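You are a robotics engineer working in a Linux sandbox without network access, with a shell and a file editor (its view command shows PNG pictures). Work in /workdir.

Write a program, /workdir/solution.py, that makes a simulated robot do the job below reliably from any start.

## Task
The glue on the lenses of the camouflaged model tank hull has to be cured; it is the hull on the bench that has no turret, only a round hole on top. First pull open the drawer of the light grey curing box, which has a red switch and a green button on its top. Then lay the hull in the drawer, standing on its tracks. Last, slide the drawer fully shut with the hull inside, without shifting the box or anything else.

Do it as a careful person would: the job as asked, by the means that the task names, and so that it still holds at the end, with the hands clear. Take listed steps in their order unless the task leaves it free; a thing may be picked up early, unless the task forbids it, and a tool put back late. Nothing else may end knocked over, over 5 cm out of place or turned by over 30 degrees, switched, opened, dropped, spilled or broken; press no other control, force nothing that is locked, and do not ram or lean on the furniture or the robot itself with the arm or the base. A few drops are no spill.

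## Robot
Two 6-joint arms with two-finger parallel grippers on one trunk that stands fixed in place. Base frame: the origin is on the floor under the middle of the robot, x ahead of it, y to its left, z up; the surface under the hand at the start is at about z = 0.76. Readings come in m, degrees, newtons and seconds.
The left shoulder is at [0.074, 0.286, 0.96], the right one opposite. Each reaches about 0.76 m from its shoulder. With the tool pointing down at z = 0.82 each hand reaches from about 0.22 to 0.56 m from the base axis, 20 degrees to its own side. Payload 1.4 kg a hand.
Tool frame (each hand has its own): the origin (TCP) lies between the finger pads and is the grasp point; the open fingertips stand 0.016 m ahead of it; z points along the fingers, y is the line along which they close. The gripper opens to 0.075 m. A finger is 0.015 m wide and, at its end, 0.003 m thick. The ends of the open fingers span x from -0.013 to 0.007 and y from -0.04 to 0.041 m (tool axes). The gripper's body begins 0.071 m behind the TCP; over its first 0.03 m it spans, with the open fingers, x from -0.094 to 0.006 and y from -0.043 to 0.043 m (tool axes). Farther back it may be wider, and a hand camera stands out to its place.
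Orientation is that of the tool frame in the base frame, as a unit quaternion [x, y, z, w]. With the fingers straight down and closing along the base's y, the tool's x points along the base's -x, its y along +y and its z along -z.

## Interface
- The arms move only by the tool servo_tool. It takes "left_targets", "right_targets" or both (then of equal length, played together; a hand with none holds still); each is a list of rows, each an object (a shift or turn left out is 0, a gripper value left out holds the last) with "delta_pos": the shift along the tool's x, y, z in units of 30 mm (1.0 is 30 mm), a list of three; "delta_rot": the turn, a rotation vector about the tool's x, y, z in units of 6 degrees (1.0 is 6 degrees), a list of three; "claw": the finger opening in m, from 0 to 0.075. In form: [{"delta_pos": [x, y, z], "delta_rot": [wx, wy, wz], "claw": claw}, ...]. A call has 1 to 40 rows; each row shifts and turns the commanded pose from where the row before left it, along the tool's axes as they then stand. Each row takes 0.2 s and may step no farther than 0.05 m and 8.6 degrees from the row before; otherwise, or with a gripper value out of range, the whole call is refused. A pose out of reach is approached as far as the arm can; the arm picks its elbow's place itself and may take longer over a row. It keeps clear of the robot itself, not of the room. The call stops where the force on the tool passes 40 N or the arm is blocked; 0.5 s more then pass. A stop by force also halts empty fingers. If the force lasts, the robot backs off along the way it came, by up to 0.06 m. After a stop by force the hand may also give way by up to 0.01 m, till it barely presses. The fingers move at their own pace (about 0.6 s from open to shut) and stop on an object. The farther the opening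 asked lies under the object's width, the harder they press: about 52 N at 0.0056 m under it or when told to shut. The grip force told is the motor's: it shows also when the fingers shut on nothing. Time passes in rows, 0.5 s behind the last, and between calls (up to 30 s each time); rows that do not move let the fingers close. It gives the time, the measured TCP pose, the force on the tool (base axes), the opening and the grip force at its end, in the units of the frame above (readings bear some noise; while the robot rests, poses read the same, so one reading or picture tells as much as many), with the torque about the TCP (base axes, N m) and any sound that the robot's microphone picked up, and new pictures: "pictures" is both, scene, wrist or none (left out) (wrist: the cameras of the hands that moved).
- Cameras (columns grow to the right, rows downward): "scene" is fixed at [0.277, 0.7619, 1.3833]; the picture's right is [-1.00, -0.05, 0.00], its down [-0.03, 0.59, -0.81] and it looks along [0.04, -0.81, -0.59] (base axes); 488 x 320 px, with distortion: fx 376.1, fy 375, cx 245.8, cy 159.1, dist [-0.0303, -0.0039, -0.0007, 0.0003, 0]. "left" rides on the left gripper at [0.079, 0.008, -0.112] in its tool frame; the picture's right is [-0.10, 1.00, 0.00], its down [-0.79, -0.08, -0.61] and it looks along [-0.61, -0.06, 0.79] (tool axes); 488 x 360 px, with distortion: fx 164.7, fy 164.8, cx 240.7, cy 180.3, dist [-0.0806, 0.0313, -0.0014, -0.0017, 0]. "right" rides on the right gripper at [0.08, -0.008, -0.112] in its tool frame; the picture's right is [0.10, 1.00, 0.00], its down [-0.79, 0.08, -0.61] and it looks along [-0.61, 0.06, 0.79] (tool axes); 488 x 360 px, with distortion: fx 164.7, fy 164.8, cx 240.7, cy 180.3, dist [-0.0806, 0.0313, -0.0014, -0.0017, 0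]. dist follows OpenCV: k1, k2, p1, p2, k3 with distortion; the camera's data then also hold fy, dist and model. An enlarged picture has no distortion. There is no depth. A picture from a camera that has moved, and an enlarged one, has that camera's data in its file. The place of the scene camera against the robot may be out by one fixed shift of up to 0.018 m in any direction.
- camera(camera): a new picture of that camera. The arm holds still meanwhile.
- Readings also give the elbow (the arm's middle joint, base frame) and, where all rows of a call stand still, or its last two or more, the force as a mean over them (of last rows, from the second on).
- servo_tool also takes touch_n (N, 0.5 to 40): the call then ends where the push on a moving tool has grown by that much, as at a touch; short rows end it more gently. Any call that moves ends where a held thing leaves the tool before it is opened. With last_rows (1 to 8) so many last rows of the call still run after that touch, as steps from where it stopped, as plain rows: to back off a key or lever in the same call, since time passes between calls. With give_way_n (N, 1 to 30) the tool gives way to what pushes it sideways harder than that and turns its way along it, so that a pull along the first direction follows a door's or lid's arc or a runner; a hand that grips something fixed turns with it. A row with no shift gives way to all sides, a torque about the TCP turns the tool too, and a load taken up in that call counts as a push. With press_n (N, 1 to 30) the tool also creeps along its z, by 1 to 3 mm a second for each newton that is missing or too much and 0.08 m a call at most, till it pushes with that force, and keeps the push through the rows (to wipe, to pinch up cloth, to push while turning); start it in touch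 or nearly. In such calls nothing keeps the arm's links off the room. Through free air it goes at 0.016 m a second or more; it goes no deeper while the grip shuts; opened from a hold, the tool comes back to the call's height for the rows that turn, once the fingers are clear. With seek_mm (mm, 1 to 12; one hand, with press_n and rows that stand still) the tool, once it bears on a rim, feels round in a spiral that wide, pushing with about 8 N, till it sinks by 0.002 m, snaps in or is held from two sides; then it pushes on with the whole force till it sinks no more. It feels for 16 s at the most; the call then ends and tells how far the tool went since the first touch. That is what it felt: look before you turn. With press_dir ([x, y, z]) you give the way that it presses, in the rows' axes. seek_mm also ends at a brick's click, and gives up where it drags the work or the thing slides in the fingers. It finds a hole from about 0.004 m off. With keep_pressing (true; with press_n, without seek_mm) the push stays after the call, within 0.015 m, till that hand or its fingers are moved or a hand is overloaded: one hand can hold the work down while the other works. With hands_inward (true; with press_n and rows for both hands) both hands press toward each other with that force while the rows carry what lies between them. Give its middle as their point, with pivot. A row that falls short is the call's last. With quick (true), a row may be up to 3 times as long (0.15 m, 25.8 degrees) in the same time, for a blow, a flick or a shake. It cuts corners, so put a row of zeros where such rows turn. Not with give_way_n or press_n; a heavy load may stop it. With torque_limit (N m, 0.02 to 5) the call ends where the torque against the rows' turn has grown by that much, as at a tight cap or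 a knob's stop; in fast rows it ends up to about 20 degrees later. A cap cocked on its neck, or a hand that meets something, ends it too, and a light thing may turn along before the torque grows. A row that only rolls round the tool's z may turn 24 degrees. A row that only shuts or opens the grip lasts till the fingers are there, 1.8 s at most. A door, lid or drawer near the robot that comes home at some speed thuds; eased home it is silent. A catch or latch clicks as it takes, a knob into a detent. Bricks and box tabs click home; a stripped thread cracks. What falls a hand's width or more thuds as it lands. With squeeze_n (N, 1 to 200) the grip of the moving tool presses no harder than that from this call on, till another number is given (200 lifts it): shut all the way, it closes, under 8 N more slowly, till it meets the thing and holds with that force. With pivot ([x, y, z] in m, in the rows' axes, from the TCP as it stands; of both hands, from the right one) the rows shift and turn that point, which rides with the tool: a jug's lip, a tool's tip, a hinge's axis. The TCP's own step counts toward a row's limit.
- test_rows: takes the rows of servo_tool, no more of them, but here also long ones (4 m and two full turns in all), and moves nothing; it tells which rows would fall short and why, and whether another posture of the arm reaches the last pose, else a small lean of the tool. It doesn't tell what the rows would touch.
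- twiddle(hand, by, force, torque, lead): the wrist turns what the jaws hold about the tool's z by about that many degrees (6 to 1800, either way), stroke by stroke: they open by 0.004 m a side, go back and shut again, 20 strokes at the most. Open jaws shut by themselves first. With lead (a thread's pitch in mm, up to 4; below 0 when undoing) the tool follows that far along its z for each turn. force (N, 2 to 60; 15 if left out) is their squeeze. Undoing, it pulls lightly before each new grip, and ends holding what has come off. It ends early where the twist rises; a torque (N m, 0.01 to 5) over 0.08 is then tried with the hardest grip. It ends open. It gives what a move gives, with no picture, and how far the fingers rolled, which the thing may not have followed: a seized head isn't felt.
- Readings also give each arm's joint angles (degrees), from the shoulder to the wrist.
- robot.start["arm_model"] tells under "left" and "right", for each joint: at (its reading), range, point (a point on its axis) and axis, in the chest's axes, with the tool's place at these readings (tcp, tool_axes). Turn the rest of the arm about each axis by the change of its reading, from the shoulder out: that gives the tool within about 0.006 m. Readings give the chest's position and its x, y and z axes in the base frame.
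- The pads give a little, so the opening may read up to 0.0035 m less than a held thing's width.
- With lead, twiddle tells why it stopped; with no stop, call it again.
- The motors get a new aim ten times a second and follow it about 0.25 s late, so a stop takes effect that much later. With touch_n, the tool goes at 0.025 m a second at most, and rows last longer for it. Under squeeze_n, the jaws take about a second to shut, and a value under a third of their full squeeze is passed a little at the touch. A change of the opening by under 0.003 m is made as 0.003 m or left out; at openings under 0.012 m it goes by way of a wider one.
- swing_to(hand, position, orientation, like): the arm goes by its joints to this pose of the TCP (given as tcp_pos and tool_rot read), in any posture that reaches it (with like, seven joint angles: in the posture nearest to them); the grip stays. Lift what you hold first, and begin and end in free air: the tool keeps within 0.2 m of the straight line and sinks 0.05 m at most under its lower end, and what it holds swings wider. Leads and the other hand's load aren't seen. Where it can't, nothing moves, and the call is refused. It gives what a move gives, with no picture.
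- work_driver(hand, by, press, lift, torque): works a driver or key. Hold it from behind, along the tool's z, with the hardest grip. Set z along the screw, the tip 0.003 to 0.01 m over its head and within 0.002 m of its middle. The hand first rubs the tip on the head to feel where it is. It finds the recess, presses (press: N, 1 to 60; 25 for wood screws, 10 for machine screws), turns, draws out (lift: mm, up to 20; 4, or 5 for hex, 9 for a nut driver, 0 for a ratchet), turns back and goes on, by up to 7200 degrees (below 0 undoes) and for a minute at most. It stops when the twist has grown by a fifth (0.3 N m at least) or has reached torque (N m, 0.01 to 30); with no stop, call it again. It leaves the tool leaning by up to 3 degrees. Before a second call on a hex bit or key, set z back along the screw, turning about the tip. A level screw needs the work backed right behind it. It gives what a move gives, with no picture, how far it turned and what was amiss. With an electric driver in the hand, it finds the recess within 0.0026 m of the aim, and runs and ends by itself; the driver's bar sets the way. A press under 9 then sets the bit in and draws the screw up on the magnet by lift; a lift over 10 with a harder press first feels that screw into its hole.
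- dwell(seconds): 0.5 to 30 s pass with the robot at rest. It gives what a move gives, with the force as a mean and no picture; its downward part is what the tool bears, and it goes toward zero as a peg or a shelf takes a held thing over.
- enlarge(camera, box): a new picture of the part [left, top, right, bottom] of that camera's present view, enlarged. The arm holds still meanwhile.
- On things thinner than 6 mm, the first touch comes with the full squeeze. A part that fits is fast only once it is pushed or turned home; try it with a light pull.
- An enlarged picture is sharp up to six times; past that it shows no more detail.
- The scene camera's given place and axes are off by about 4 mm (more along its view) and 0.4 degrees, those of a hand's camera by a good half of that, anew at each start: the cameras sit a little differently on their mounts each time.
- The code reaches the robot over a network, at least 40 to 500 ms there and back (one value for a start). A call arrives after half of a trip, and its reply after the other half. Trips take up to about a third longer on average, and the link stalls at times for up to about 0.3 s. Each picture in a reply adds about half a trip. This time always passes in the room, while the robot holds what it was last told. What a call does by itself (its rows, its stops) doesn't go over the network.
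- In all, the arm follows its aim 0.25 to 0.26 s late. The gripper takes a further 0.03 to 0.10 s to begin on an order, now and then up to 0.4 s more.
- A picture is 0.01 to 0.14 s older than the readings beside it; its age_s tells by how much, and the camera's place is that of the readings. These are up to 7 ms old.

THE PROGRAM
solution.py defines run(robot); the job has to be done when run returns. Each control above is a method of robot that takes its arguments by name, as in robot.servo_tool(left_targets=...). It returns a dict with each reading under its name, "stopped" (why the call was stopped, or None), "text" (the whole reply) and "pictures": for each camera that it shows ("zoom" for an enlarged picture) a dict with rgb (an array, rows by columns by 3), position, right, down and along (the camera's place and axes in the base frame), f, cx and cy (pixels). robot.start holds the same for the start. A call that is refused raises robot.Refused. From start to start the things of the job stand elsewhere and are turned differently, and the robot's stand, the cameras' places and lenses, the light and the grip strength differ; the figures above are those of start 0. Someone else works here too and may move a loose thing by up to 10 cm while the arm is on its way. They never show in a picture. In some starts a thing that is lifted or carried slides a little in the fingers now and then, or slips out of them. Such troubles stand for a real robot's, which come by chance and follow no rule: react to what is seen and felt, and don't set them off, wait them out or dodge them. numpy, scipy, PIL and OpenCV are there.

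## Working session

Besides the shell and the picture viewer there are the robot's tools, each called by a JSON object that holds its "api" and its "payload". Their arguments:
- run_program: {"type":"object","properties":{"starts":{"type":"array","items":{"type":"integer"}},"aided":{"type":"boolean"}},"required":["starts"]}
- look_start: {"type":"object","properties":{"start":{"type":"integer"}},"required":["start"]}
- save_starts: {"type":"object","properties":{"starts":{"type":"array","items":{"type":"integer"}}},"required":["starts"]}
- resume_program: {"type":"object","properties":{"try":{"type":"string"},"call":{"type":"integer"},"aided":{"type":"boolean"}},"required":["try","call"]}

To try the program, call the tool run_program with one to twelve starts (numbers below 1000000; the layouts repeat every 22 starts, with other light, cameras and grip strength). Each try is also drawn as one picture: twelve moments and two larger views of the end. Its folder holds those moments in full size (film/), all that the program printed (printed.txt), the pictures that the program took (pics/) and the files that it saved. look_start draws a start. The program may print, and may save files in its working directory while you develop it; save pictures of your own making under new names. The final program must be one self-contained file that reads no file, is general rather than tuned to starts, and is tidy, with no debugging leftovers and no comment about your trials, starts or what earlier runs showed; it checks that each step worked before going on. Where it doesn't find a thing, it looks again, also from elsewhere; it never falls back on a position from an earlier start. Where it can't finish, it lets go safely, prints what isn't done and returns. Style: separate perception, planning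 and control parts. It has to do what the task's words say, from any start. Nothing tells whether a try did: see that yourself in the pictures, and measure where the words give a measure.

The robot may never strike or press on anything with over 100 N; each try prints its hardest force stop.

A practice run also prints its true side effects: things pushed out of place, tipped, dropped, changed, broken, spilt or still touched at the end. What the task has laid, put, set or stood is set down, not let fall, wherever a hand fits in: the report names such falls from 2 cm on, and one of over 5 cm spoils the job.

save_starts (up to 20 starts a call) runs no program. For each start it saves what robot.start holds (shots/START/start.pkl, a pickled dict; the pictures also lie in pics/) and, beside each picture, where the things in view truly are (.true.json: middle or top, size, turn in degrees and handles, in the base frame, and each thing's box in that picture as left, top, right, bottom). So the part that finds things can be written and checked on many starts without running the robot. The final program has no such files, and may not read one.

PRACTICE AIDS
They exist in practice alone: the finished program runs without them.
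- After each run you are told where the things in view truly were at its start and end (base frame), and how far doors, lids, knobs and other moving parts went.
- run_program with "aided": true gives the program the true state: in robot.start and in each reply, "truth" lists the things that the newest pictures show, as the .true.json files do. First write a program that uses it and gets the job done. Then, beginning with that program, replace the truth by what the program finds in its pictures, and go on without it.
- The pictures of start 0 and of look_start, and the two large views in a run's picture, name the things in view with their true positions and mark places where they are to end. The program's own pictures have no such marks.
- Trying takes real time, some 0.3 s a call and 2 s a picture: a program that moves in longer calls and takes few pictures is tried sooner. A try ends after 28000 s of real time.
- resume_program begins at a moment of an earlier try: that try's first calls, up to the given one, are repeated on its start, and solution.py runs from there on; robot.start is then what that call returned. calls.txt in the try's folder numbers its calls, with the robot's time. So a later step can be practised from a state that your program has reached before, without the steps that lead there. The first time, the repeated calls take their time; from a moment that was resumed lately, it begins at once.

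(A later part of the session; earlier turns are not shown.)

View /workdir/dev/m_scene0.png

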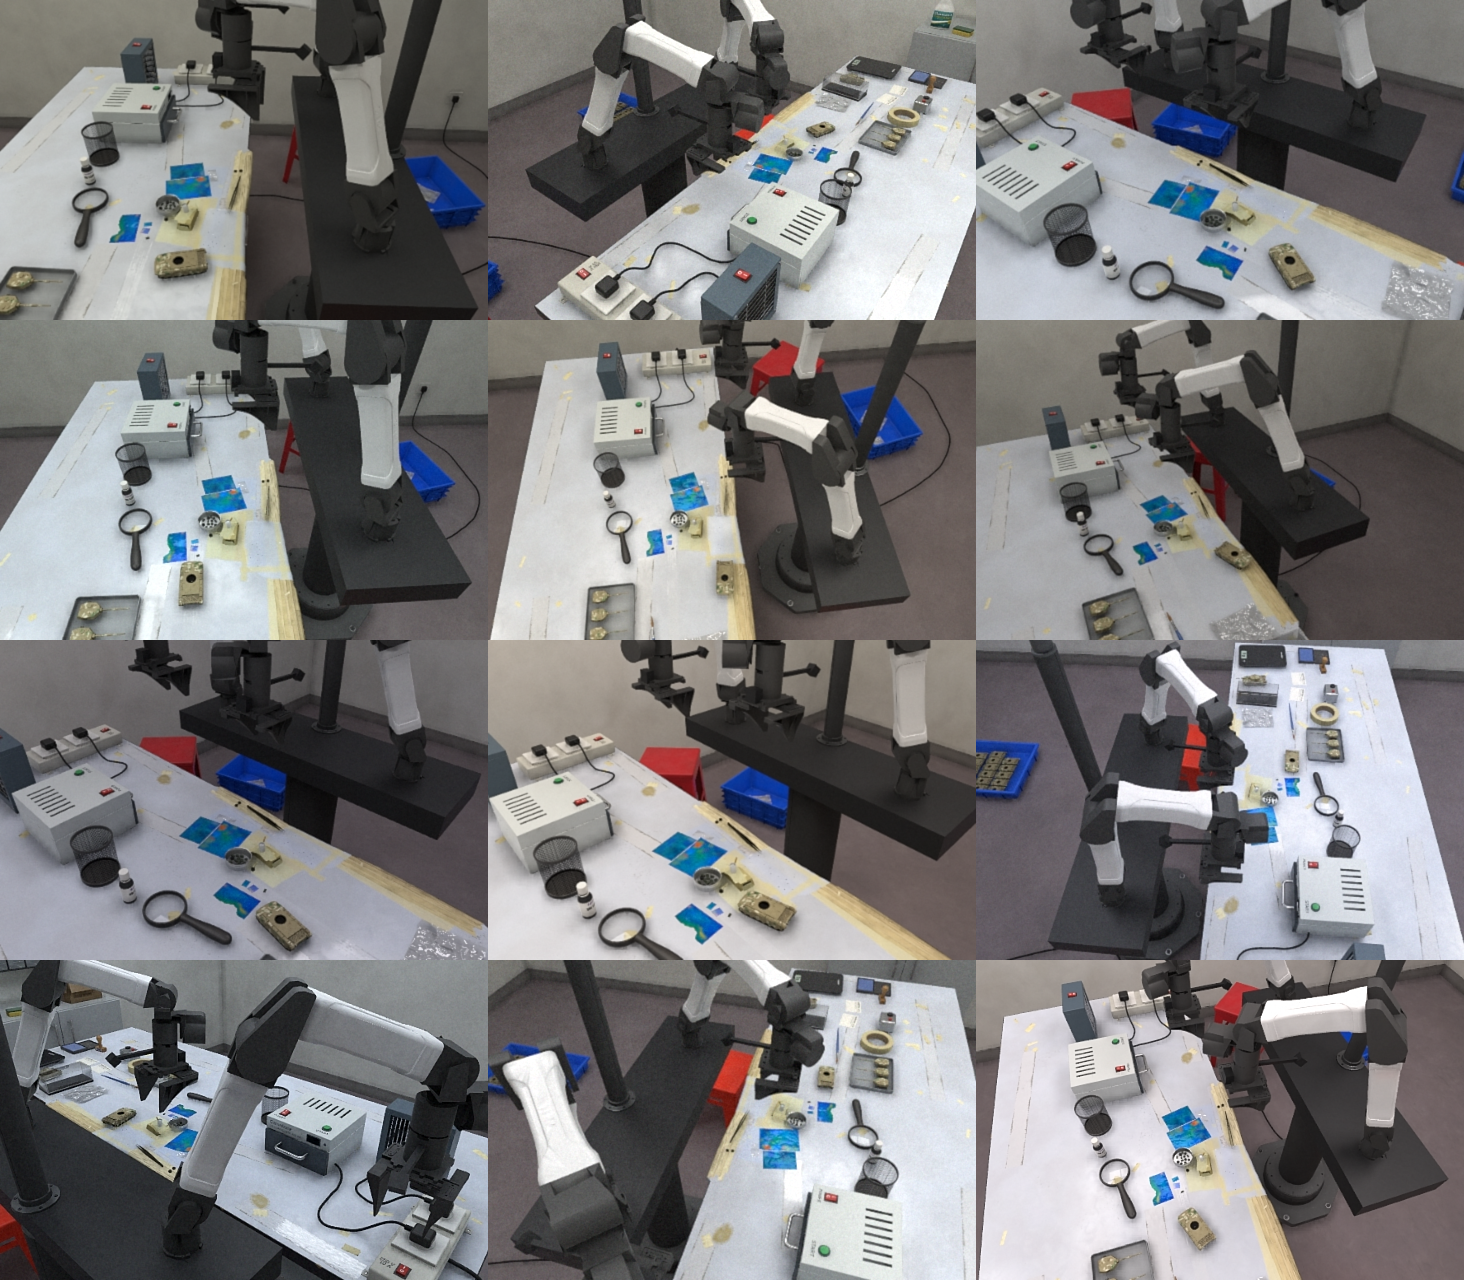

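View /workdir/dev/m_scene1.png

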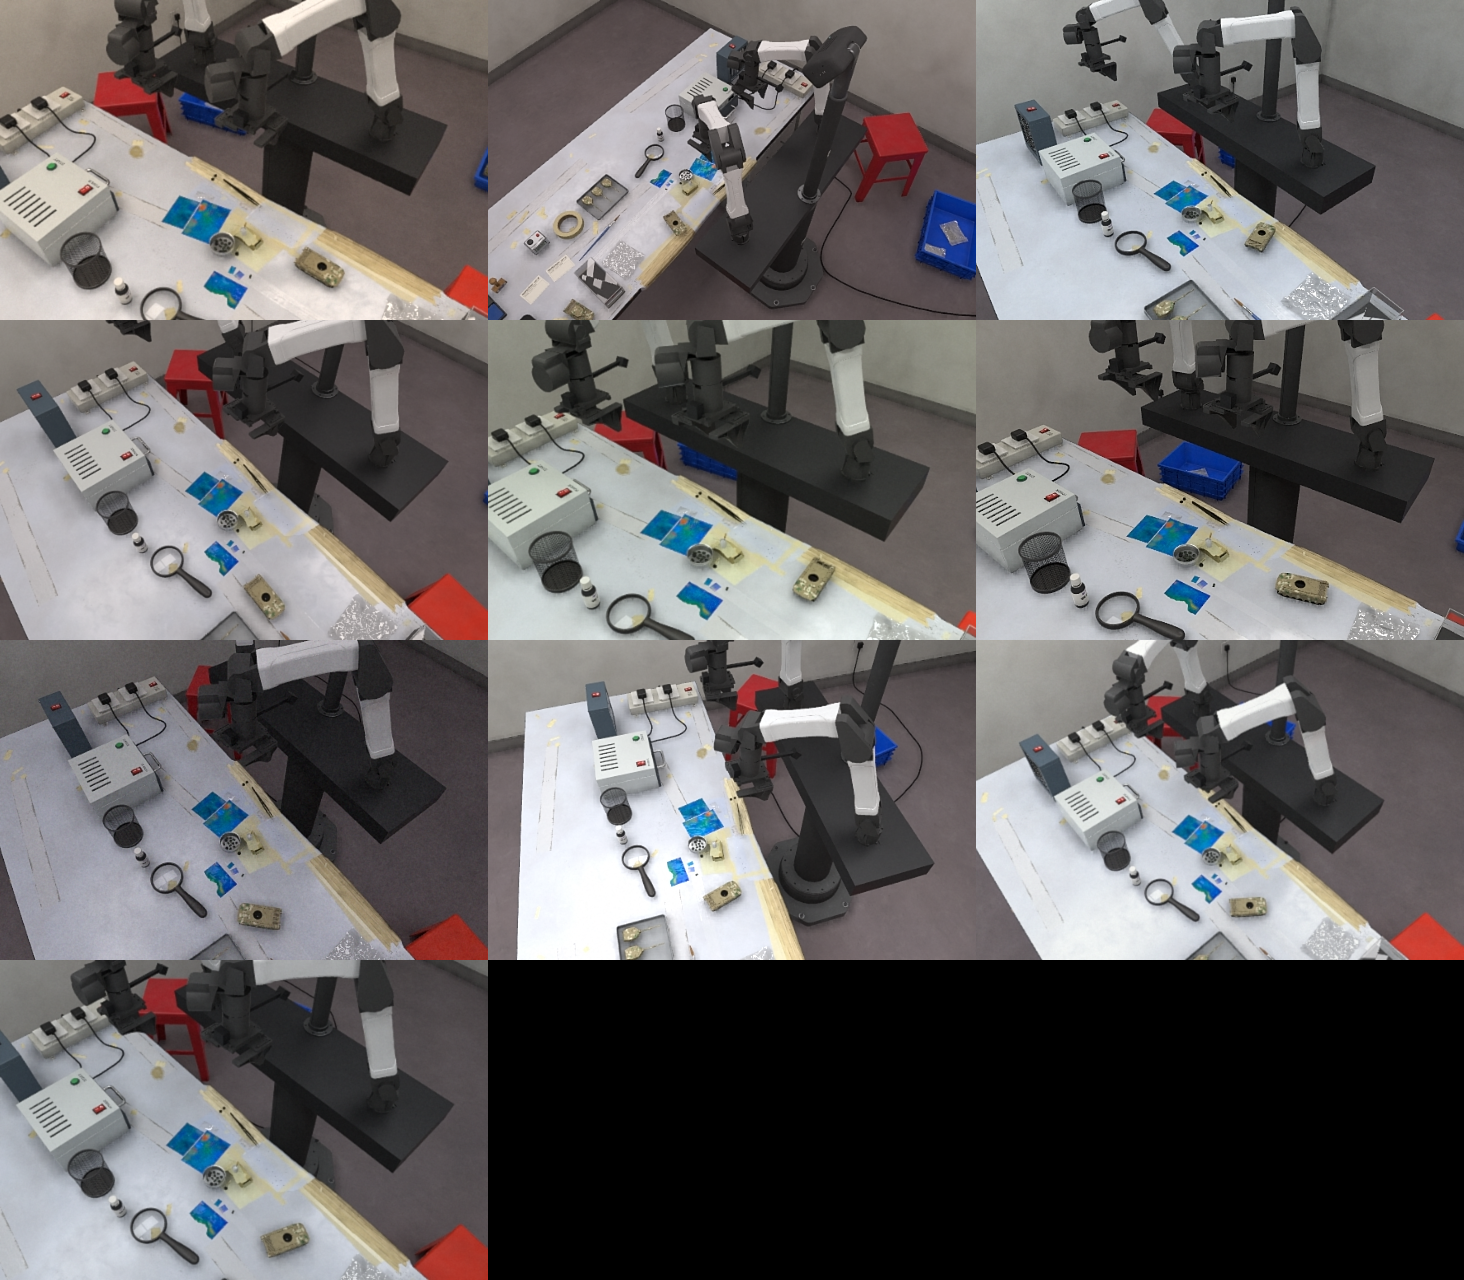

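View /workdir/dev/m_right0.png

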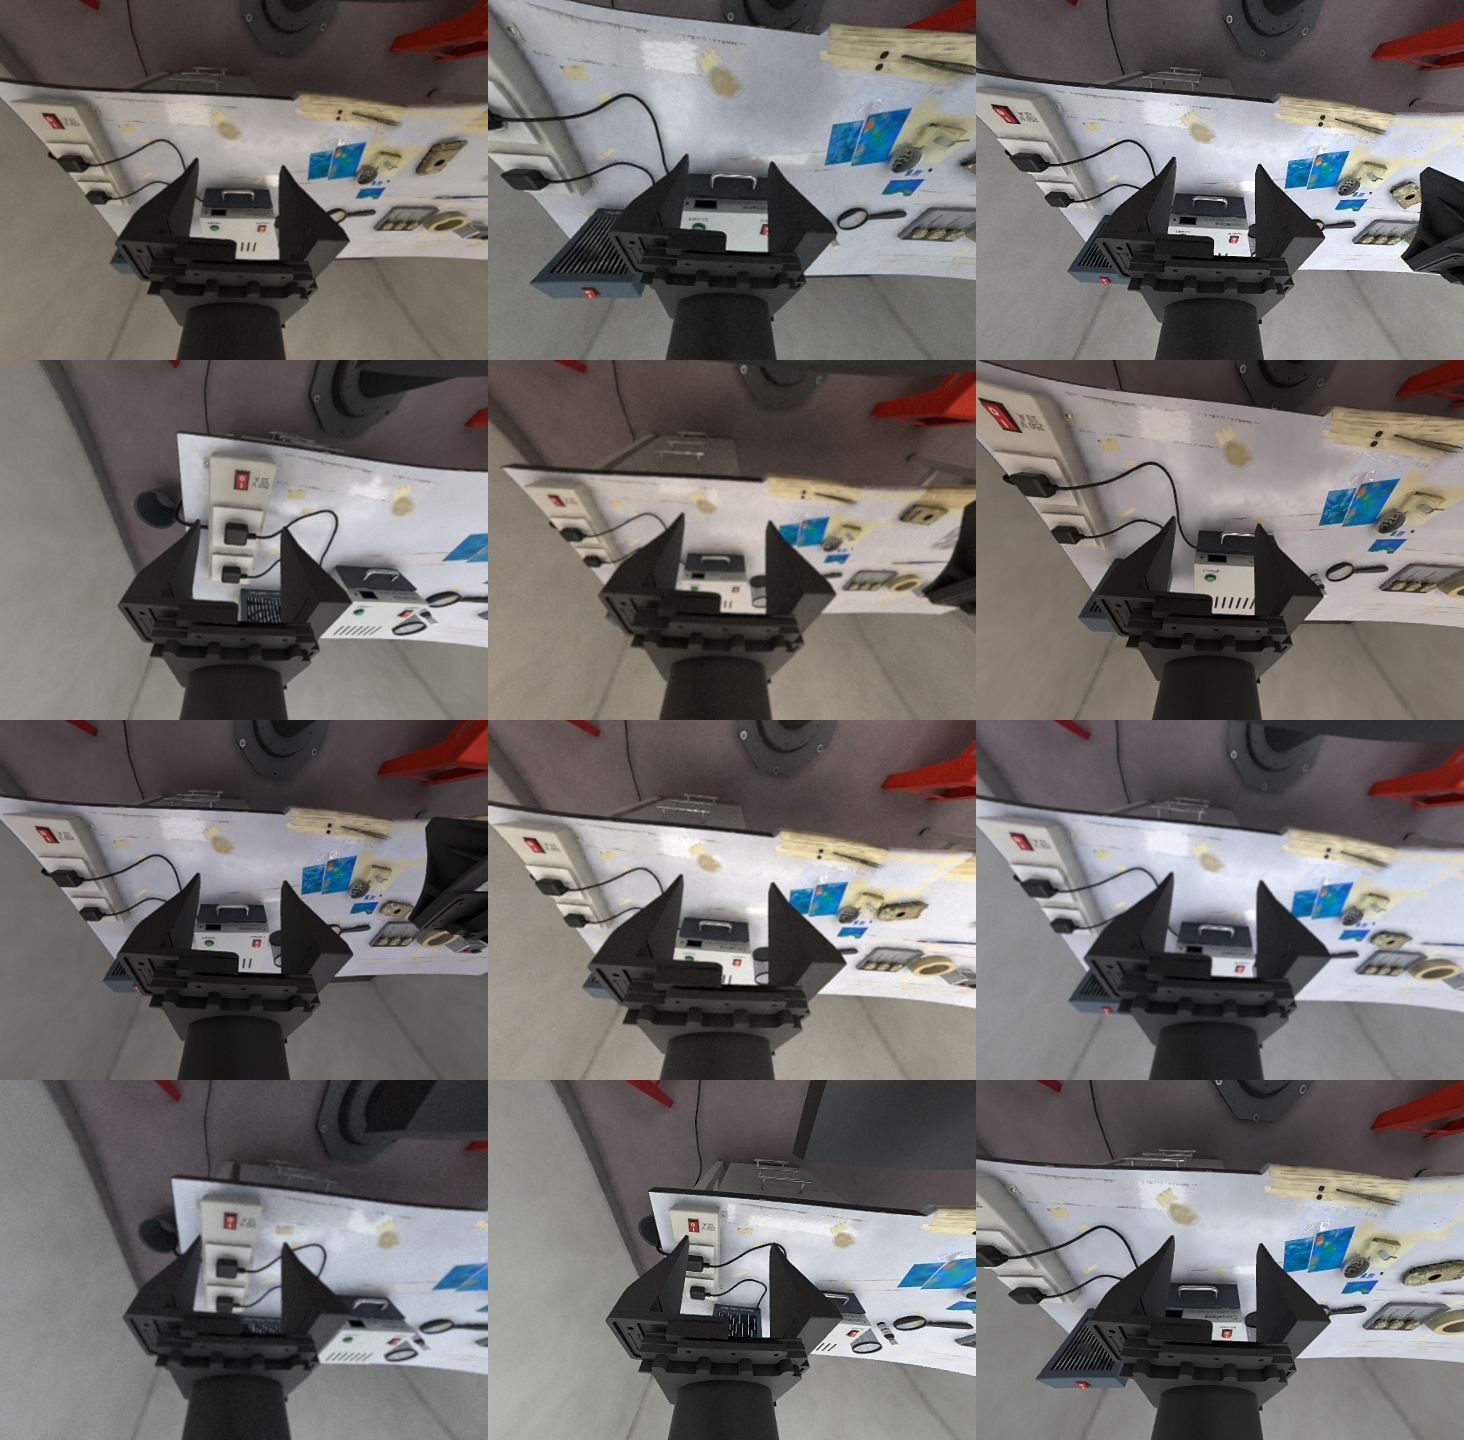

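```bash
cd /workdir; cat > dev/ik0.py <<'E'
import pickle, json, numpy as np
for i in [0,1,4,5,9]:
    for t in json.load(open(f'shots/{i}/pics/000_scene.true.json'))['things']:
        print(i,{k:v for k,v in t.items() if k in('name','centre','size','top_z')})
E
python3 dev/ik0.py | head -90
```

```text
0 {'name': 'curing box drawer', 'centre': [0.599, -0.23, 0.782]}
0 {'name': 'model tank hull', 'centre': [0.418, 0.301, 0.771], 'size': [0.05, 0.104, 0.022]}
0 {'name': 'black tweezers leaf', 'centre': [0.322, 0.07, 0.764]}
0 {'name': 'black tweezers', 'centre': [0.327, 0.078, 0.764], 'size': [0.14, 0.004, 0.009]}
0 {'name': 'holographic foil sheet', 'centre': [0.445, 0.059, 0.76], 'top_z': 0.765}
0 {'name': 'taped glue stand', 'centre': [0.427, 0.161, 0.779], 'size': [0.079, 0.04, 0.038]}
0 {'name': 'used foil sheet', 'centre': [0.46, -0.012, 0.76], 'top_z': 0.761}
0 {'name': 'small parts tin', 'centre': [0.48, 0.134, 0.769], 'size': [0.056, 0.056, 0.018]}
0 {'name': 'curing box start button', 'centre': [0.595, -0.29, 0.867]}
0 {'name': 'curing box power switch', 'centre': [0.595, -0.165, 0.866]}
0 {'name': 'curing box cord', 'centre': [0.467, -0.424, 0.775], 'top_z': 0.825}
0 {'name': 'foil snippet', 'centre': [0.515, 0.188, 0.76], 'top_z': 0.76}
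0 {'name': 'foil snippet', 'centre': [0.516, 0.208, 0.76], 'top_z': 0.76}
0 {'name': 'curing box', 'centre': [0.65, -0.23, 0.812], 'size': [0.19, 0.19, 0.105]}
0 {'name': 'foil offcut', 'centre': [0.558, 0.201, 0.76], 'top_z': 0.76}
0 {'name': 'fume fan cord', 'centre': [0.565, -0.457, 0.779], 'top_z': 0.825}
1 {'name': 'curing box drawer', 'centre': [0.549, -0.18, 0.782]}
1 {'name': 'model tank hull', 'centre': [0.432, 0.377, 0.771], 'size': [0.05, 0.104, 0.022]}
1 {'name': 'clear backing film', 'centre': [0.338, 0.054, 0.76], 'top_z': 0.76}
1 {'name': 'black tweezers', 'centre': [0.277, 0.128, 0.764], 'size': [0.14, 0.004, 0.009]}
1 {'name': 'curing box start button', 'centre': [0.545, -0.24, 0.867]}
1 {'name': 'black tweezers leaf', 'centre': [0.272, 0.12, 0.764]}
1 {'name': 'model road wheel', 'centre': [0.28, 0.034, 0.762], 'size': [0.009, 0.009, 0.004]}
1 {'name': 'glue needle', 'centre': [0.379, 0.209, 0.795], 'size': [0.004, 0.003, 0.035]}
1 {'name': 'holographic foil sheet', 'centre': [0.395, 0.109, 0.76], 'top_z': 0.765}
1 {'name': 'model road wheel', 'centre': [0.266, 0.032, 0.762], 'size': [0.009, 0.009, 0.004]}
1 {'name': 'used foil sheet', 'centre': [0.41, 0.038, 0.76], 'top_z': 0.761}
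1 {'name': 'curing box power switch', 'centre': [0.545, -0.115, 0.866]}
1 {'name': 'taped glue stand', 'centre': [0.377, 0.211, 0.779], 'size': [0.079, 0.04, 0.038]}
1 {'name': 'small parts tin', 'centre': [0.43, 0.184, 0.769], 'size': [0.056, 0.056, 0.018]}
1 {'name': 'curing box cord', 'centre': [0.417, -0.374, 0.775], 'top_z': 0.825}
1 {'name': 'curing box', 'centre': [0.6, -0.18, 0.812], 'size': [0.19, 0.19, 0.105]}
4 {'name': 'curing box drawer', 'centre': [0.649, -0.28, 0.782]}
4 {'name': 'model tank hull', 'centre': [0.405, 0.294, 0.771], 'size': [0.05, 0.104, 0.022]}
4 {'name': 'black tweezers leaf', 'centre': [0.372, 0.02, 0.764]}
4 {'name': 'black tweezers', 'centre': [0.377, 0.028, 0.764], 'size': [0.14, 0.004, 0.009]}
4 {'name': 'taped glue stand', 'centre': [0.477, 0.111, 0.779], 'size': [0.079, 0.04, 0.038]}
4 {'name': 'holographic foil sheet', 'centre': [0.495, 0.009, 0.76], 'top_z': 0.765}
4 {'name': 'small parts tin', 'centre': [0.53, 0.084, 0.769], 'size': [0.056, 0.056, 0.018]}
4 {'name': 'used foil sheet', 'centre': [0.51, -0.062, 0.76], 'top_z': 0.761}
4 {'name': 'foil snippet', 'centre': [0.566, 0.158, 0.76], 'top_z': 0.76}
4 {'name': 'curing box power switch', 'centre': [0.645, -0.215, 0.866]}
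4 {'name': 'curing box cord', 'centre': [0.517, -0.474, 0.775], 'top_z': 0.825}
4 {'name': 'curing box start button', 'centre': [0.645, -0.34, 0.867]}
4 {'name': 'foil offcut', 'centre': [0.608, 0.151, 0.76], 'top_z': 0.76}
5 {'name': 'curing box drawer', 'centre': [0.549, -0.23, 0.782]}
5 {'name': 'model tank hull', 'centre': [0.29, 0.328, 0.772], 'size': [0.05, 0.104, 0.022]}
5 {'name': 'black tweezers', 'centre': [0.277, 0.078, 0.764], 'size': [0.14, 0.004, 0.009]}
5 {'name': 'black tweezers leaf', 'centre': [0.272, 0.07, 0.764]}
5 {'name': 'holographic foil sheet', 'centre': [0.395, 0.059, 0.76], 'top_z': 0.765}
5 {'name': 'model road wheel', 'centre': [0.28, -0.016, 0.762], 'size': [0.009, 0.009, 0.004]}
5 {'name': 'model road wheel', 'centre': [0.266, -0.018, 0.762], 'size': [0.009, 0.009, 0.004]}
5 {'name': 'taped glue stand', 'centre': [0.377, 0.161, 0.779], 'size': [0.079, 0.04, 0.038]}
5 {'name': 'used foil sheet', 'centre': [0.41, -0.012, 0.76], 'top_z': 0.761}
5 {'name': 'small parts tin', 'centre': [0.43, 0.134, 0.769], 'size': [0.056, 0.056, 0.018]}
5 {'name': 'curing box start button', 'centre': [0.545, -0.29, 0.867]}
5 {'name': 'curing box cord', 'centre': [0.417, -0.424, 0.775], 'top_z': 0.825}
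5 {'name': 'foil snippet', 'centre': [0.465, 0.188, 0.76], 'top_z': 0.76}
5 {'name': 'curing box power switch', 'centre': [0.545, -0.165, 0.866]}
5 {'name': 'foil snippet', 'centre': [0.466, 0.208, 0.76], 'top_z': 0.76}
5 {'name': 'foil offcut', 'centre': [0.508, 0.201, 0.76], 'top_z': 0.76}
9 {'name': 'curing box drawer', 'centre': [0.549, -0.23, 0.782]}
9 {'name': 'model tank hull', 'centre': [0.345, 0.304, 0.771], 'size': [0.05, 0.104, 0.022]}
9 {'name': 'outlet box switch', 'centre': [0.3, -0.595, 0.801]}
9 {'name': 'curing box plug', 'centre': [0.385, -0.595, 0.812], 'size': [0.036, 0.04, 0.043]}
9 {'name': 'black tweezers', 'centre': [0.277, 0.078, 0.764], 'size': [0.14, 0.004, 0.009]}
9 {'name': 'black tweezers leaf', 'centre': [0.272, 0.07, 0.764]}
9 {'name': 'model road wheel', 'centre': [0.28, -0.016, 0.762], 'size': [0.009, 0.009, 0.004]}
9 {'name': 'model road wheel', 'centre': [0.266, -0.018, 0.762], 'size': [0.009, 0.009, 0.004]}
9 {'name': 'clear backing film', 'centre': [0.338, 0.004, 0.76], 'top_z': 0.76}
9 {'name': 'holographic foil sheet', 'centre': [0.395, 0.059, 0.76], 'top_z': 0.765}
9 {'name': 'used foil sheet', 'centre': [0.41, -0.012, 0.76], 'top_z': 0.761}
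9 {'name': 'taped glue stand', 'centre': [0.377, 0.161, 0.779], 'size': [0.079, 0.04, 0.038]}
9 {'name': 'small parts tin', 'centre': [0.43, 0.134, 0.769], 'size': [0.056, 0.056, 0.018]}
9 {'name': 'fume fan plug', 'centre': [0.49, -0.595, 0.812], 'size': [0.036, 0.04, 0.043]}
9 {'name': 'curing box cord', 'centre': [0.417, -0.424, 0.775], 'top_z': 0.825}
9 {'name': 'fume fan cord', 'centre': [0.515, -0.457, 0.779], 'top_z': 0.825}
```

```bash
cd /workdir; cat > dev/kin.py <<'E'
import numpy as np, pickle
from scipy.spatial.transform import Rotation as Rot
from scipy.optimize import least_squares
class Arm:
    def __init__(s,m,chest):
        s.at=np.array(m['at']);s.rng=np.array(m['range'],float);s.pt=np.array(m['point'])+chest;s.ax=np.array(m['axis'])
        s.tcp=np.array(m['tcp'])+chest;s.R=Rot.from_matrix(np.array(m['tool_axes']).T).as_matrix()
        s.idx=[i for i in range(7) if s.rng[i,1]>s.rng[i,0]]
    def fk(s,q):
        R=np.eye(3);t=np.zeros(3)
        for i in s.idx:
            Ri=Rot.from_rotvec(s.ax[i]/np.linalg.norm(s.ax[i])*np.radians(q[i]-s.at[i])).as_matrix()
            t=t+R@(s.pt[i]-Ri@s.pt[i]);R=R@Ri
        return R@s.tcp+t,R@s.R
    def ik(s,p,R,q0=None,margin=3):
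        q=np.array(s.at if q0 is None else q0,float)
        lo=s.rng[s.idx,0]+margin;hi=s.rng[s.idx,1]-margin
        def f(x):
            q[s.idx]=x;pp,RR=s.fk(q)
            return np.r_[(pp-p)*1000,Rot.from_matrix(RR@R.T).as_rotvec()*200]
        r=least_squares(f,np.clip(q[s.idx],lo+1e-3,hi-1e-3),bounds=(lo,hi),max_nfev=60)
        q[s.idx]=r.x
        return q.copy(),np.linalg.norm(r.fun)
def pose(yaw,tilt):
    # yaw: heading of -tool x ; tilt: fingers lean toward heading
    R0=np.array([[-1,0,0],[0,1,0],[0,0,-1.]])
    return Rot.from_euler('z',yaw,degrees=True).as_matrix()@Rot.from_euler('y',-tilt,degrees=True).as_matrix()@R0
if __name__=='__main__':
    s=pickle.load(open('shots/0/start.pkl','rb'))
    L=Arm(s['arm_model']['left'],np.array(s['chest position']));Rr=Arm(s['arm_model']['right'],np.array(s['chest position']))
    s1=pickle.load(open('shots/3/start.pkl','rb'))
    print(L.fk(s1['left_joint angles']),s1['left_tcp_pos'],s1['left_tool_rot'])
    print(Rr.fk(s1['right_joint angles']),s1['right_tcp_pos'],s1['right_tool_rot'])
    np.set_printoptions(precision=0,suppress=True)
    print('left max radial reach at z=0.79 by tilt')
    for tilt in [0,10,20,30,40,50,60,70]:
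        best=None
        for r in np.arange(0.4,0.8,0.01):
            a=np.radians(-50)
            q,e=L.ik(np.array([0.06+r*np.cos(a),0.3+r*np.sin(a),0.79]),pose(-50,tilt))
            if e<1: best=(round(r,2),q)
        print(tilt,best)
    print('hull picks')
    for p in [(0.29,0.33),(0.45,0.35),(0.56,0.31),(0.535,0.393)]:
      for tilt in [0,20,30,45]:
        ok=[yaw for yaw in range(-180,180,15) if L.ik(np.array([*p,0.775]),pose(yaw,tilt))[1]<1]
        print(p,tilt,ok)
E
python3 dev/kin.py
```

```text
(array([0.26741905, 0.05590559, 1.00201103]), array([[-9.99966497e-01,  3.45173915e-03,  7.42234889e-03],
       [ 3.45334521e-03,  9.99994016e-01,  2.03576435e-04],
       [-7.42160178e-03,  2.29201547e-04, -9.99972433e-01]])) [0.2678, 0.0558, 1.0014] [0.002, 1.0, 0.0, 0.004]
(array([ 0.30181193, -0.55215624,  0.94066282]), array([[-0.99998704,  0.00368855,  0.00350777],
       [ 0.00363693,  0.99988663, -0.0146114 ],
       [-0.00356126, -0.01459846, -0.99988709]])) [0.3022, -0.552, 0.9407] [0.002, 1.0, -0.008, 0.002]
left max radial reach at z=0.79 by tilt
0 (np.float64(0.48), array([50., 73.,  0., 33., 74., 90., -0.]))
10 (np.float64(0.53), array([50., 82.,  0., 14., 74., 90., -0.]))
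20 (np.float64(0.57), array([50., 77.,  0., 24., 59., 90., -0.]))
30 (np.float64(0.61), array([50., 76.,  0., 29., 45., 90., -0.]))
40 (np.float64(0.65), array([50., 77.,  0., 30., 33., 90., -0.]))
50 (np.float64(0.69), array([50., 83.,  0., 23., 23., 90., -0.]))
60 (np.float64(0.72), array([50., 86.,  0., 24., 10., 90., -0.]))
70 (np.float64(0.74), array([50., 88.,  0., 29., -7., 90., -0.]))
hull picks
(0.29, 0.33) 0 [-105, -90, -75, -60, -45, -30, -15, 0, 15, 30, 45, 60, 75, 90, 105, 120]
(0.29, 0.33) 20 [-90, -75, -60, -45, -30, -15, 0, 15, 30, 45, 60, 75, 90, 105]
(0.29, 0.33) 30 [-90, -75, -60, -45, -30, -15, 0, 15, 30, 45, 60, 75, 90, 105]
(0.29, 0.33) 45 [-75, -60, -45, -30, 45, 60, 75, 90]
(0.45, 0.35) 0 [-105, -90, -75, -60, -45, -30, -15, 0, 15, 30, 45, 60, 75, 90, 105, 120]
(0.45, 0.35) 20 [-90, -75, -60, -45, -30, -15, 0, 15, 30, 45, 60, 75, 90, 105]
(0.45, 0.35) 30 [-90, -75, -60, -45, -30, -15, 0, 15, 30, 45, 60, 75, 90, 105]
(0.45, 0.35) 45 [-75, -60, -45, -30, -15, 0, 15, 30, 45, 60, 75, 90]
(0.56, 0.31) 0 [-105, -90, -75, -60, -45, 45, 60, 75, 90, 105, 120]
(0.56, 0.31) 20 [-105, -90, -75, -60, -45, -30, -15, 0, 15, 30, 45, 60, 75, 90, 105]
(0.56, 0.31) 30 [-105, -90, -75, -60, -45, -30, -15, 0, 15, 30, 45, 60, 75, 90, 105]
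(0.56, 0.31) 45 [-90, -75, -60, -45, -30, -15, 0, 15, 30, 45, 60, 75, 90]
(0.535, 0.393) 0 [-105, -90, -75, -60, -45, -30, -15, 0, 15, 30, 45, 60, 75, 90, 105, 120]
(0.535, 0.393) 20 [-90, -75, -60, -45, -30, -15, 0, 15, 30, 45, 60, 75, 90, 105, 120]
(0.535, 0.393) 30 [-90, -75, -60, -45, -30, -15, 0, 15, 30, 45, 60, 75, 90, 105]
(0.535, 0.393) 45 [-75, -60, -45, -30, -15, 0, 15, 30, 45, 60, 75, 90, 105]
```

```bash
cd /workdir; cat > dev/xlib.py <<'E'
import numpy as np, pickle, cv2
from scipy.spatial.transform import Rotation as Rot
np.set_printoptions(precision=4,suppress=True,linewidth=160)
def pose(yaw,tilt=0):
    R0=np.array([[-1,0,0],[0,1,0],[0,0,-1.]])
    return Rot.from_euler('z',yaw,degrees=True).as_matrix()@Rot.from_euler('y',-tilt,degrees=True).as_matrix()@R0
class X:
    def __init__(s,robot):
        s.r=robot;s.last=robot.start;s.n=0;s.log=[]
    def cur(s,h):
        return np.array(s.last[h+'_tcp_pos']),Rot.from_quat(s.last[h+'_tool_rot']).as_matrix()
    def rows(s,p0,R0,p1,R1,step=0.03,rstep=7,claw=None,n=None):
        rv=Rot.from_matrix(R0.T@R1).as_rotvec()
        n=n or max(1,int(np.ceil(max(np.linalg.norm(p1-p0)/step,np.degrees(np.linalg.norm(rv))/rstep))))
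        out=[];R=R0
        for i in range(n):
            row={'delta_pos':(R.T@(p1-p0)/n/0.03).tolist(),'delta_rot':(np.degrees(rv)/n/6).tolist()}
            if claw is not None: row['claw']=claw
            out.append(row);R=R@Rot.from_rotvec(rv/n).as_matrix()
        return out
    def servo(s,h,rows,**kw):
        s.last=s.r.servo_tool(**{h+'_targets':rows},**kw);return s.last
    def show(s,h,tag='',p=None,R=None):
        pp,RR=s.cur(h);l=s.last
        e='' if p is None else f'err {(pp-p)*1000} rot {np.degrees(Rot.from_matrix(RR@R.T).as_rotvec()).round(2)}'
        print(f"{tag} t={l['time']} {h} {pp} {e} F{l[h+'_ft_force']} gap {l[h+'_finger_gap']} {l[h+'_finger_force']} stop {l['stopped']} q {l[h+'_joint angles']}")
    def go(s,h,p,R,tag='',step=0.03,claw=None,**kw):
        p=np.array(p,float);p0,R0=s.cur(h)
        s.servo(h,s.rows(p0,R0,p,R,step=step,claw=claw),**kw);s.show(h,tag,p,R);return s.last
    def pic(s,c,name,box=None):
        r=s.r.camera(camera=c) if box is None else s.r.enlarge(camera=c,box=box)
        p=r['pictures'][c if box is None else 'zoom']
        cv2.imwrite(name+'.png',p['rgb'][...,::-1]);pickle.dump(r,open(name+'.pkl','wb'));return r
def thing(r,name):
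    return next(t for t in (r['truth'] if isinstance(r['truth'],list) else r['truth']['things']) if t['name']==name)
E
cat dev/xlib.py > solution.py; cat >> solution.py <<'E'
def run(robot):
    import os; print(os.getcwd())
    x=X(robot)
    print(type(robot.start['truth']))
    hull=thing(robot.start,'model tank hull');hd=np.array(thing(robot.start,'curing box drawer')['handles'][0])
    x.show('right','start')
    x.servo('right',[{}]);x.show('right','zero row')
    x.servo('right',[{}]);x.show('right','zero row')
    x.go('right',hd+[-0.06,0,0.10],pose(0),'above')
    print(x.last['text'])
    x.servo('right',[{}]);x.show('right','zero row')
    x.servo('right',[{}]);x.show('right','zero row')
    x.go('right',hd+[-0.06,0,0.10],pose(0),'again')
    x.go('right',hd+[-0.06,0,0.10],pose(0),'again')
    x.go('right',hd+[-0.06,0,0.10],pose(0),'again')
    r=x.pic('right','a1');print(r['text']);print(r.keys())
    r=x.pic('right','a1z',[160,100,330,230]);print(r['text']);print({k:v for k,v in r['pictures']['zoom'].items() if k!='rgb'},r['pictures']['zoom']['rgb'].shape)
    h=np.array(hull['centre'])
    x.go('left',h+[0,0,0.10],pose(13),'above hull')
    x.go('left',h+[0,0,0.10],pose(13),'above hull')
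    x.pic('left','b1');x.pic('left','b1z',[170,60,320,200])
    x.go('left',h+[0,0,0.04],pose(13),'above hull')
    x.pic('left','b2');x.pic('left','b2z',[150,30,340,230])
E
```

```text
(no output)
```

{"api": "run_program", "payload": {"starts": [0], "aided": true}}

```text
start 0: the program ran to its end; ended at 13 s after 17 calls; force stops 0; side effects: none; picture: runs/003_start0/film.png
truly, at the start (base frame, m): curing box drawer middle [0.599, -0.23, 0.782], slid to 0.0 (shut 0.0, open 0.15); model tank hull middle [0.418, 0.301, 0.771], turned 103.0 degrees; black tweezers leaf middle [0.322, 0.07, 0.764], turned to -0.0 degrees (shut 0.0, open 2.0); black tweezers middle [0.327, 0.078, 0.764], turned 82.0 degrees; holographic foil sheet middle [0.445, 0.059, 0.76], its own corners [[0.382, 0.085, 0.76], [0.399, 0.008, 0.765], [0.508, 0.032, 0.76], [0.491, 0.11, 0.76]], 100% lying open; taped glue stand middle [0.427, 0.161, 0.779], turned -97.0 degrees; used foil sheet middle [0.46, -0.012, 0.76], its own corners [[0.409, 0.007, 0.76], [0.423, -0.051, 0.76], [0.51, -0.031, 0.76], [0.497, 0.028, 0.76]], 100% lying open; small parts tin middle [0.48, 0.134, 0.769], turned -90.0 degrees; curing box start button middle [0.595, -0.29, 0.867], slid to -0.0 (shut 0.0, open 0.004); curing box power switch middle [0.595, -0.165, 0.866], turned to 8.0 degrees (shut 8.0, open -8.0); curing box cord middle [0.467, -0.424, 0.775]; foil snippet middle [0.515, 0.188, 0.76], its own corners [[0.505, 0.192, 0.76], [0.507, 0.18, 0.76], [0.525, 0.184, 0.76], [0.523, 0.196, 0.76]], 100% lying open; foil snippet middle [0.516, 0.208, 0.76], its own corners [[0.508, 0.217, 0.76], [0.506, 0.201, 0.76], [0.524, 0.199, 0.76], [0.526, 0.215, 0.76]], 100% lying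 open; curing box middle [0.65, -0.23, 0.812], turned -90.0 degrees; foil offcut middle [0.558, 0.201, 0.76], its own corners [[0.53, 0.241, 0.76], [0.539, 0.157, 0.76], [0.583, 0.161, 0.76], [0.585, 0.247, 0.76]], 100% lying open; fume fan cord middle [0.565, -0.457, 0.779]
truly, at the end (base frame, m): curing box drawer middle [0.599, -0.23, 0.782], slid to 0.0 (shut 0.0, open 0.15); model tank hull middle [0.418, 0.301, 0.771], turned 103.0 degrees; taped glue stand middle [0.427, 0.161, 0.779], turned -97.0 degrees; glue needle middle [0.429, 0.159, 0.795], turned -90.0 degrees; foil snippet middle [0.516, 0.208, 0.76], its own corners [[0.508, 0.217, 0.76], [0.506, 0.201, 0.76], [0.524, 0.199, 0.76], [0.526, 0.215, 0.76]], 100% lying open; model road wheel middle [0.476, 0.172, 0.762], turned -69.0 degrees; rolled tape scrap middle [0.462, 0.166, 0.762], turned 7.0 degrees; curing box start button middle [0.595, -0.29, 0.867], slid to -0.0 (shut 0.0, open 0.004); curing box power switch middle [0.595, -0.165, 0.866], turned to 8.0 degrees (shut 8.0, open -8.0); foil snippet middle [0.515, 0.188, 0.76], its own corners [[0.505, 0.192, 0.76], [0.507, 0.18, 0.76], [0.525, 0.184, 0.76], [0.523, 0.196, 0.76]], 100% lying open; model hatch middle [0.488, 0.148, 0.765], turned -83.0 degrees; foil offcut middle [0.558, 0.201, 0.76], its own corners [[0.53, 0.241, 0.76], [0.539, 0.157, 0.76], [0.583, 0.161, 0.76], [0.585, 0.247, 0.76]], 100% lying open; model hatch middle [0.474, 0.139, 0.765], turned 7.0 degrees; model stowage box middle [0.484, 0.14, 0.766], turned 5.0 degrees; model road wheel middle [0.496, 0.142, 0.766], turned 87.0 degrees; small parts tin middle [0.48, 0.134, 0.769], turned -90.0 degrees
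truly, parts that move: curing box drawer slides from 0 (shut) to 150 (open) mm: 0 at the start, 0 to 0 on the way, 0 at the end; black tweezers leaf turns from 0 (shut) to 2 (open) degrees: -0 at the start, -0 to -0 on the way, -0 at the end; curing box start button slides from 0 (shut) to 4 (open) mm: -0 at the start, -0 to -0 on the way, -0 at the end; curing box power switch turns from 8 (shut) to -8 (open) degrees: 8 at the start, 8 to 8 on the way, 8 at the end; fume fan switch turns from 8 (shut) to -8 (open) degrees: 8 at the start, 8 to 8 on the way, 8 at the end; fan rotor turns from 0 (shut) to 360 (open) degrees: 0 at the start, 0 to 0 on the way, 0 at the end
5 0.1 stop None q [9.1, 40.5, 0.0, 65.8, 73.8, 89.9, 9.2]
time: 3.5
left_tcp_pos: [0.2669, 0.0544, 1.005]
left_tool_rot: [0.001, 1.0, -0.006, 0.002]
left_ft_force: [0.1, 0.6, 0.1]
left_moment: [-0.01, 0.01, 0.01]
left_finger_gap: 0.075
left_finger_force: 0.1
left_joint angles: [44.2, 17.4, 0.0, 78.8, 83.3, 89.6, 44.1]
left_elbow: [0.1312, 0.2311, 1.2122]
right_tcp_pos: [0.4534, -0.23, 0.9096]
right_tool_rot: [0.001, 1.0, 0.001, -0.001]
right_ft_force: [-9.0, -0.3, -2.5]
right_moment: [0.02, 0.0, -0.08]
right_finger_gap: 0.075
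right_finger_force: 0.1
right_joint angles: [9.1, 40.5, 0.0, 65.8, 73.8, 89.9, 9.2]
right_elbow: [0.2488, -0.2701, 1.161]
right joints allow a turn about the tool's z of: [110.0, -130.0]
chest position: [-0.0001, 0.0, 0.9601]
chest axes: [[1.0, 0.0, 0.0], [0.0, 1.0, 0.0], [0.0, 0.0, 1.0]]
zero row t=4.3 right [ 0.4535 -0.23    0.9097]  F[-5.8, -1.3, -2.0] gap 0.075 0.1 stop None q [9.1, 40.4, 0.0, 65.8, 73.8, 89.9, 9.2]
zero row t=5.1 right [ 0.4536 -0.23    0.9097]  F[-6.1, -0.8, -0.9] gap 0.075 0.0 stop None q [9.1, 40.5, 0.0, 65.8, 73.8, 89.9, 9.2]
again t=5.9 right [ 0.4594 -0.2294  0.9058] err [ 1.4  0.6 -0.2] rot [0.11 0.   0.34] F[-6.8, -1.6, -1.3] gap 0.075 0.0 stop None q [9.0, 42.1, 0.0, 63.9, 74.0, 89.9, 8.8]
again t=6.7 right [ 0.4595 -0.2298  0.9059] err [ 1.5  0.2 -0.1] rot [-0.11 -0.11  0.34] F[-2.1, 0.1, -0.4] gap 0.075 0.1 stop None q [9.1, 42.0, 0.0, 64.0, 73.9, 90.2, 8.8]
again t=7.5 right [ 0.4598 -0.2296  0.9053] err [ 1.8  0.4 -0.7] rot [-0.11 -0.23  0.23] F[8.0, 1.1, 2.0] gap 0.075 0.0 stop None q [9.1, 42.0, 0.0, 64.2, 73.6, 90.1, 8.9]
taken
dict_keys(['stopped', 'text', 'taken', 'truth', 'pictures'])
2.68 times; it has an f, cx and cy of its own
{'position': array([ 0.3807, -0.2392,  1.0158]), 'right': array([-0.0997,  0.995 , -0.0016]), 'down': array([0.7859, 0.0797, 0.6133]), 'along': array([ 0.6103,  0.0599, -0.7899]), 'f': 440.6, 'cx': 230.7, 'cy': 222.2, 'age_s': 0.115} (360, 488, 3)
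above hull t=10.6 left [0.4166 0.2995 0.8737] err [-1.4 -1.5  2.7] rot [-0.11 -0.01  0.1 ] F[-7.1, -2.1, 0.8] gap 0.075 0.0 stop None q [-1.4, 31.4, 0.0, 88.8, 59.8, 89.8, 11.7]
above hull t=11.3 left [0.4175 0.3006 0.8709] err [-0.5 -0.4 -0.1] rot [-0.13  0.1   0.1 ] F[-3.0, -1.3, -0.5] gap 0.075 0.1 stop None q [-1.6, 31.9, 0.0, 88.8, 59.5, 89.9, 11.5]
above hull t=12.6 left [0.4224 0.301  0.8137] err [4.4 0.  2.7] rot [ 0.23 -1.01 -0.26] F[3.4, 0.7, -0.2] gap 0.075 0.1 stop None q [-1.4, 36.6, 0.0, 94.8, 47.6, 90.2, 11.3]
```

```bash
cd /workdir; ls runs/003_start0 runs/003_start0/*/; head -12 runs/003_start0/printed.txt; cat runs/003_start0/calls.txt | head -8; cat > dev/mont.py <<'E'
import sys,cv2,numpy as np
out=sys.argv[1];cols=int(sys.argv[2]);sc=float(sys.argv[3])
ims=[cv2.imread(f) for f in sys.argv[4:]]
H=max(i.shape[0] for i in ims);W=max(i.shape[1] for i in ims)
ims=[np.pad(i,((0,H-i.shape[0]),(0,W-i.shape[1]),(0,0))) for i in ims]
while len(ims)%cols: ims.append(ims[0]*0)
m=np.vstack([np.hstack(ims[r:r+cols]) for r in range(0,len(ims),cols)])
cv2.imwrite(out,cv2.resize(m,None,fx=sc,fy=sc,interpolation=cv2.INTER_CUBIC if sc>=1 else cv2.INTER_AREA))
E
d=runs/003_start0; python3 dev/mont.py dev/v.png 3 1 $d/a1.png $d/b1.png $d/b2.png $d/a1z.png $d/b1z.png $d/b2z.png
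```

```text
runs/003_start0:
a1.pkl
a1.png
a1z.pkl
a1z.png
b1.pkl
b1.png
b1z.pkl
b1z.png
b2.pkl
b2.png
b2z.pkl
b2z.png
calls.txt
film
film.png
pics
printed.txt
solution.py

runs/003_start0/film/:
00_0s.png
01_0s.png
02_5s.png
03_5s.png
04_5s.png
05_5s.png
06_11s.png
07_11s.png
08_11s.png
09_11s.png
10_13s.png
11_13s.png

runs/003_start0/pics/:
000_left.json
000_left.png
000_right.json
000_right.png
000_scene.json
000_scene.png
010_right.json
010_right.png
011_zoom.json
011_zoom.png
015_left.json
015_left.png
016_zoom.json
016_zoom.png
018_left.json
018_left.png
019_zoom.json
019_zoom.png
/workdir/runs/003_start0
<class 'list'>
start t=0.0 right [ 0.309  -0.2438  1.0076]  F[0.3, -0.4, -0.8] gap 0.075 0.0 stop None q [10.6, 6.1, 0.0, 91.9, 82.1, 89.6, 10.7]
zero row t=0.8 right [ 0.3091 -0.2438  1.0076]  F[-0.8, 0.7, 0.4] gap 0.075 0.1 stop None q [10.6, 6.1, 0.0, 91.9, 82.1, 89.6, 10.7]
zero row t=1.6 right [ 0.3091 -0.2438  1.0076]  F[0.8, 0.2, -0.3] gap 0.075 0.1 stop None q [10.6, 6.1, 0.0, 91.9, 82.1, 89.6, 10.7]
above t=3.5 right [ 0.4534 -0.23    0.9096] err [-4.6  0.   3.6] rot [ 0.11  0.11 -0.11] F[-9.0, -0.3, -2.5] gap 0.075 0.1 stop None q [9.1, 40.5, 0.0, 65.8, 73.8, 89.9, 9.2]
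time: 3.5
left_tcp_pos: [0.2669, 0.0544, 1.005]
left_tool_rot: [0.001, 1.0, -0.006, 0.002]
left_ft_force: [0.1, 0.6, 0.1]
left_moment: [-0.01, 0.01, 0.01]
left_finger_gap: 0.075
1 0.8 s servo_tool
2 1.6 s servo_tool
3 3.5 s servo_tool
4 4.3 s servo_tool
5 5.1 s servo_tool
6 5.9 s servo_tool
7 6.7 s servo_tool
8 7.5 s servo_tool
```

View /workdir/dev/v.png

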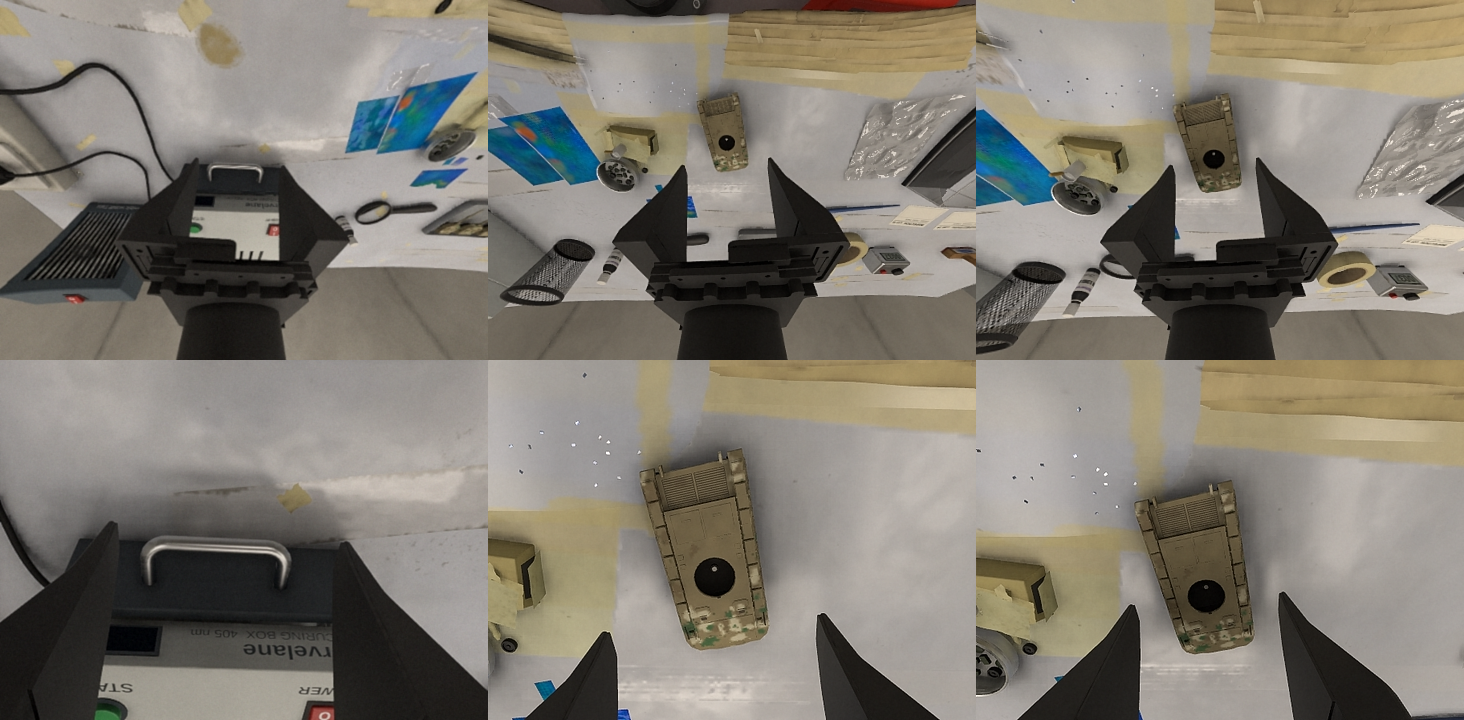

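```bash
cd /workdir; cat dev/xlib.py > solution.py; cat >> solution.py <<'E'
def run(robot):
    x=X(robot)
    hd=np.array(thing(robot.start,'curing box drawer')['handles'][0])
    x.go('right',hd+[-0.06,0,0.14],pose(0,30),'look')
    x.pic('right','a0');x.pic('right','a0z',[160,60,330,200])
    x.go('right',hd+[0,0,0.12],pose(90),'above',claw=0.03)
    x.go('right',hd+[0,0,0.05],pose(90),'above')
    x.go('right',hd+[0,0,0.05],pose(90),'above')
    x.pic('right','a1');x.pic('right','a1z',[160,100,330,230])
    x.pic('scene','s1',[120,50,260,150])
    x.go('right',hd+[0,0,0.02],pose(90),'lower',step=0.01)
    x.go('right',hd+[0,0,0.02],pose(90),'lower',step=0.01)
    x.pic('right','a2z',[160,100,330,230]);x.pic('scene','s2',[120,50,260,150])
E
```

```text
(no output)
```

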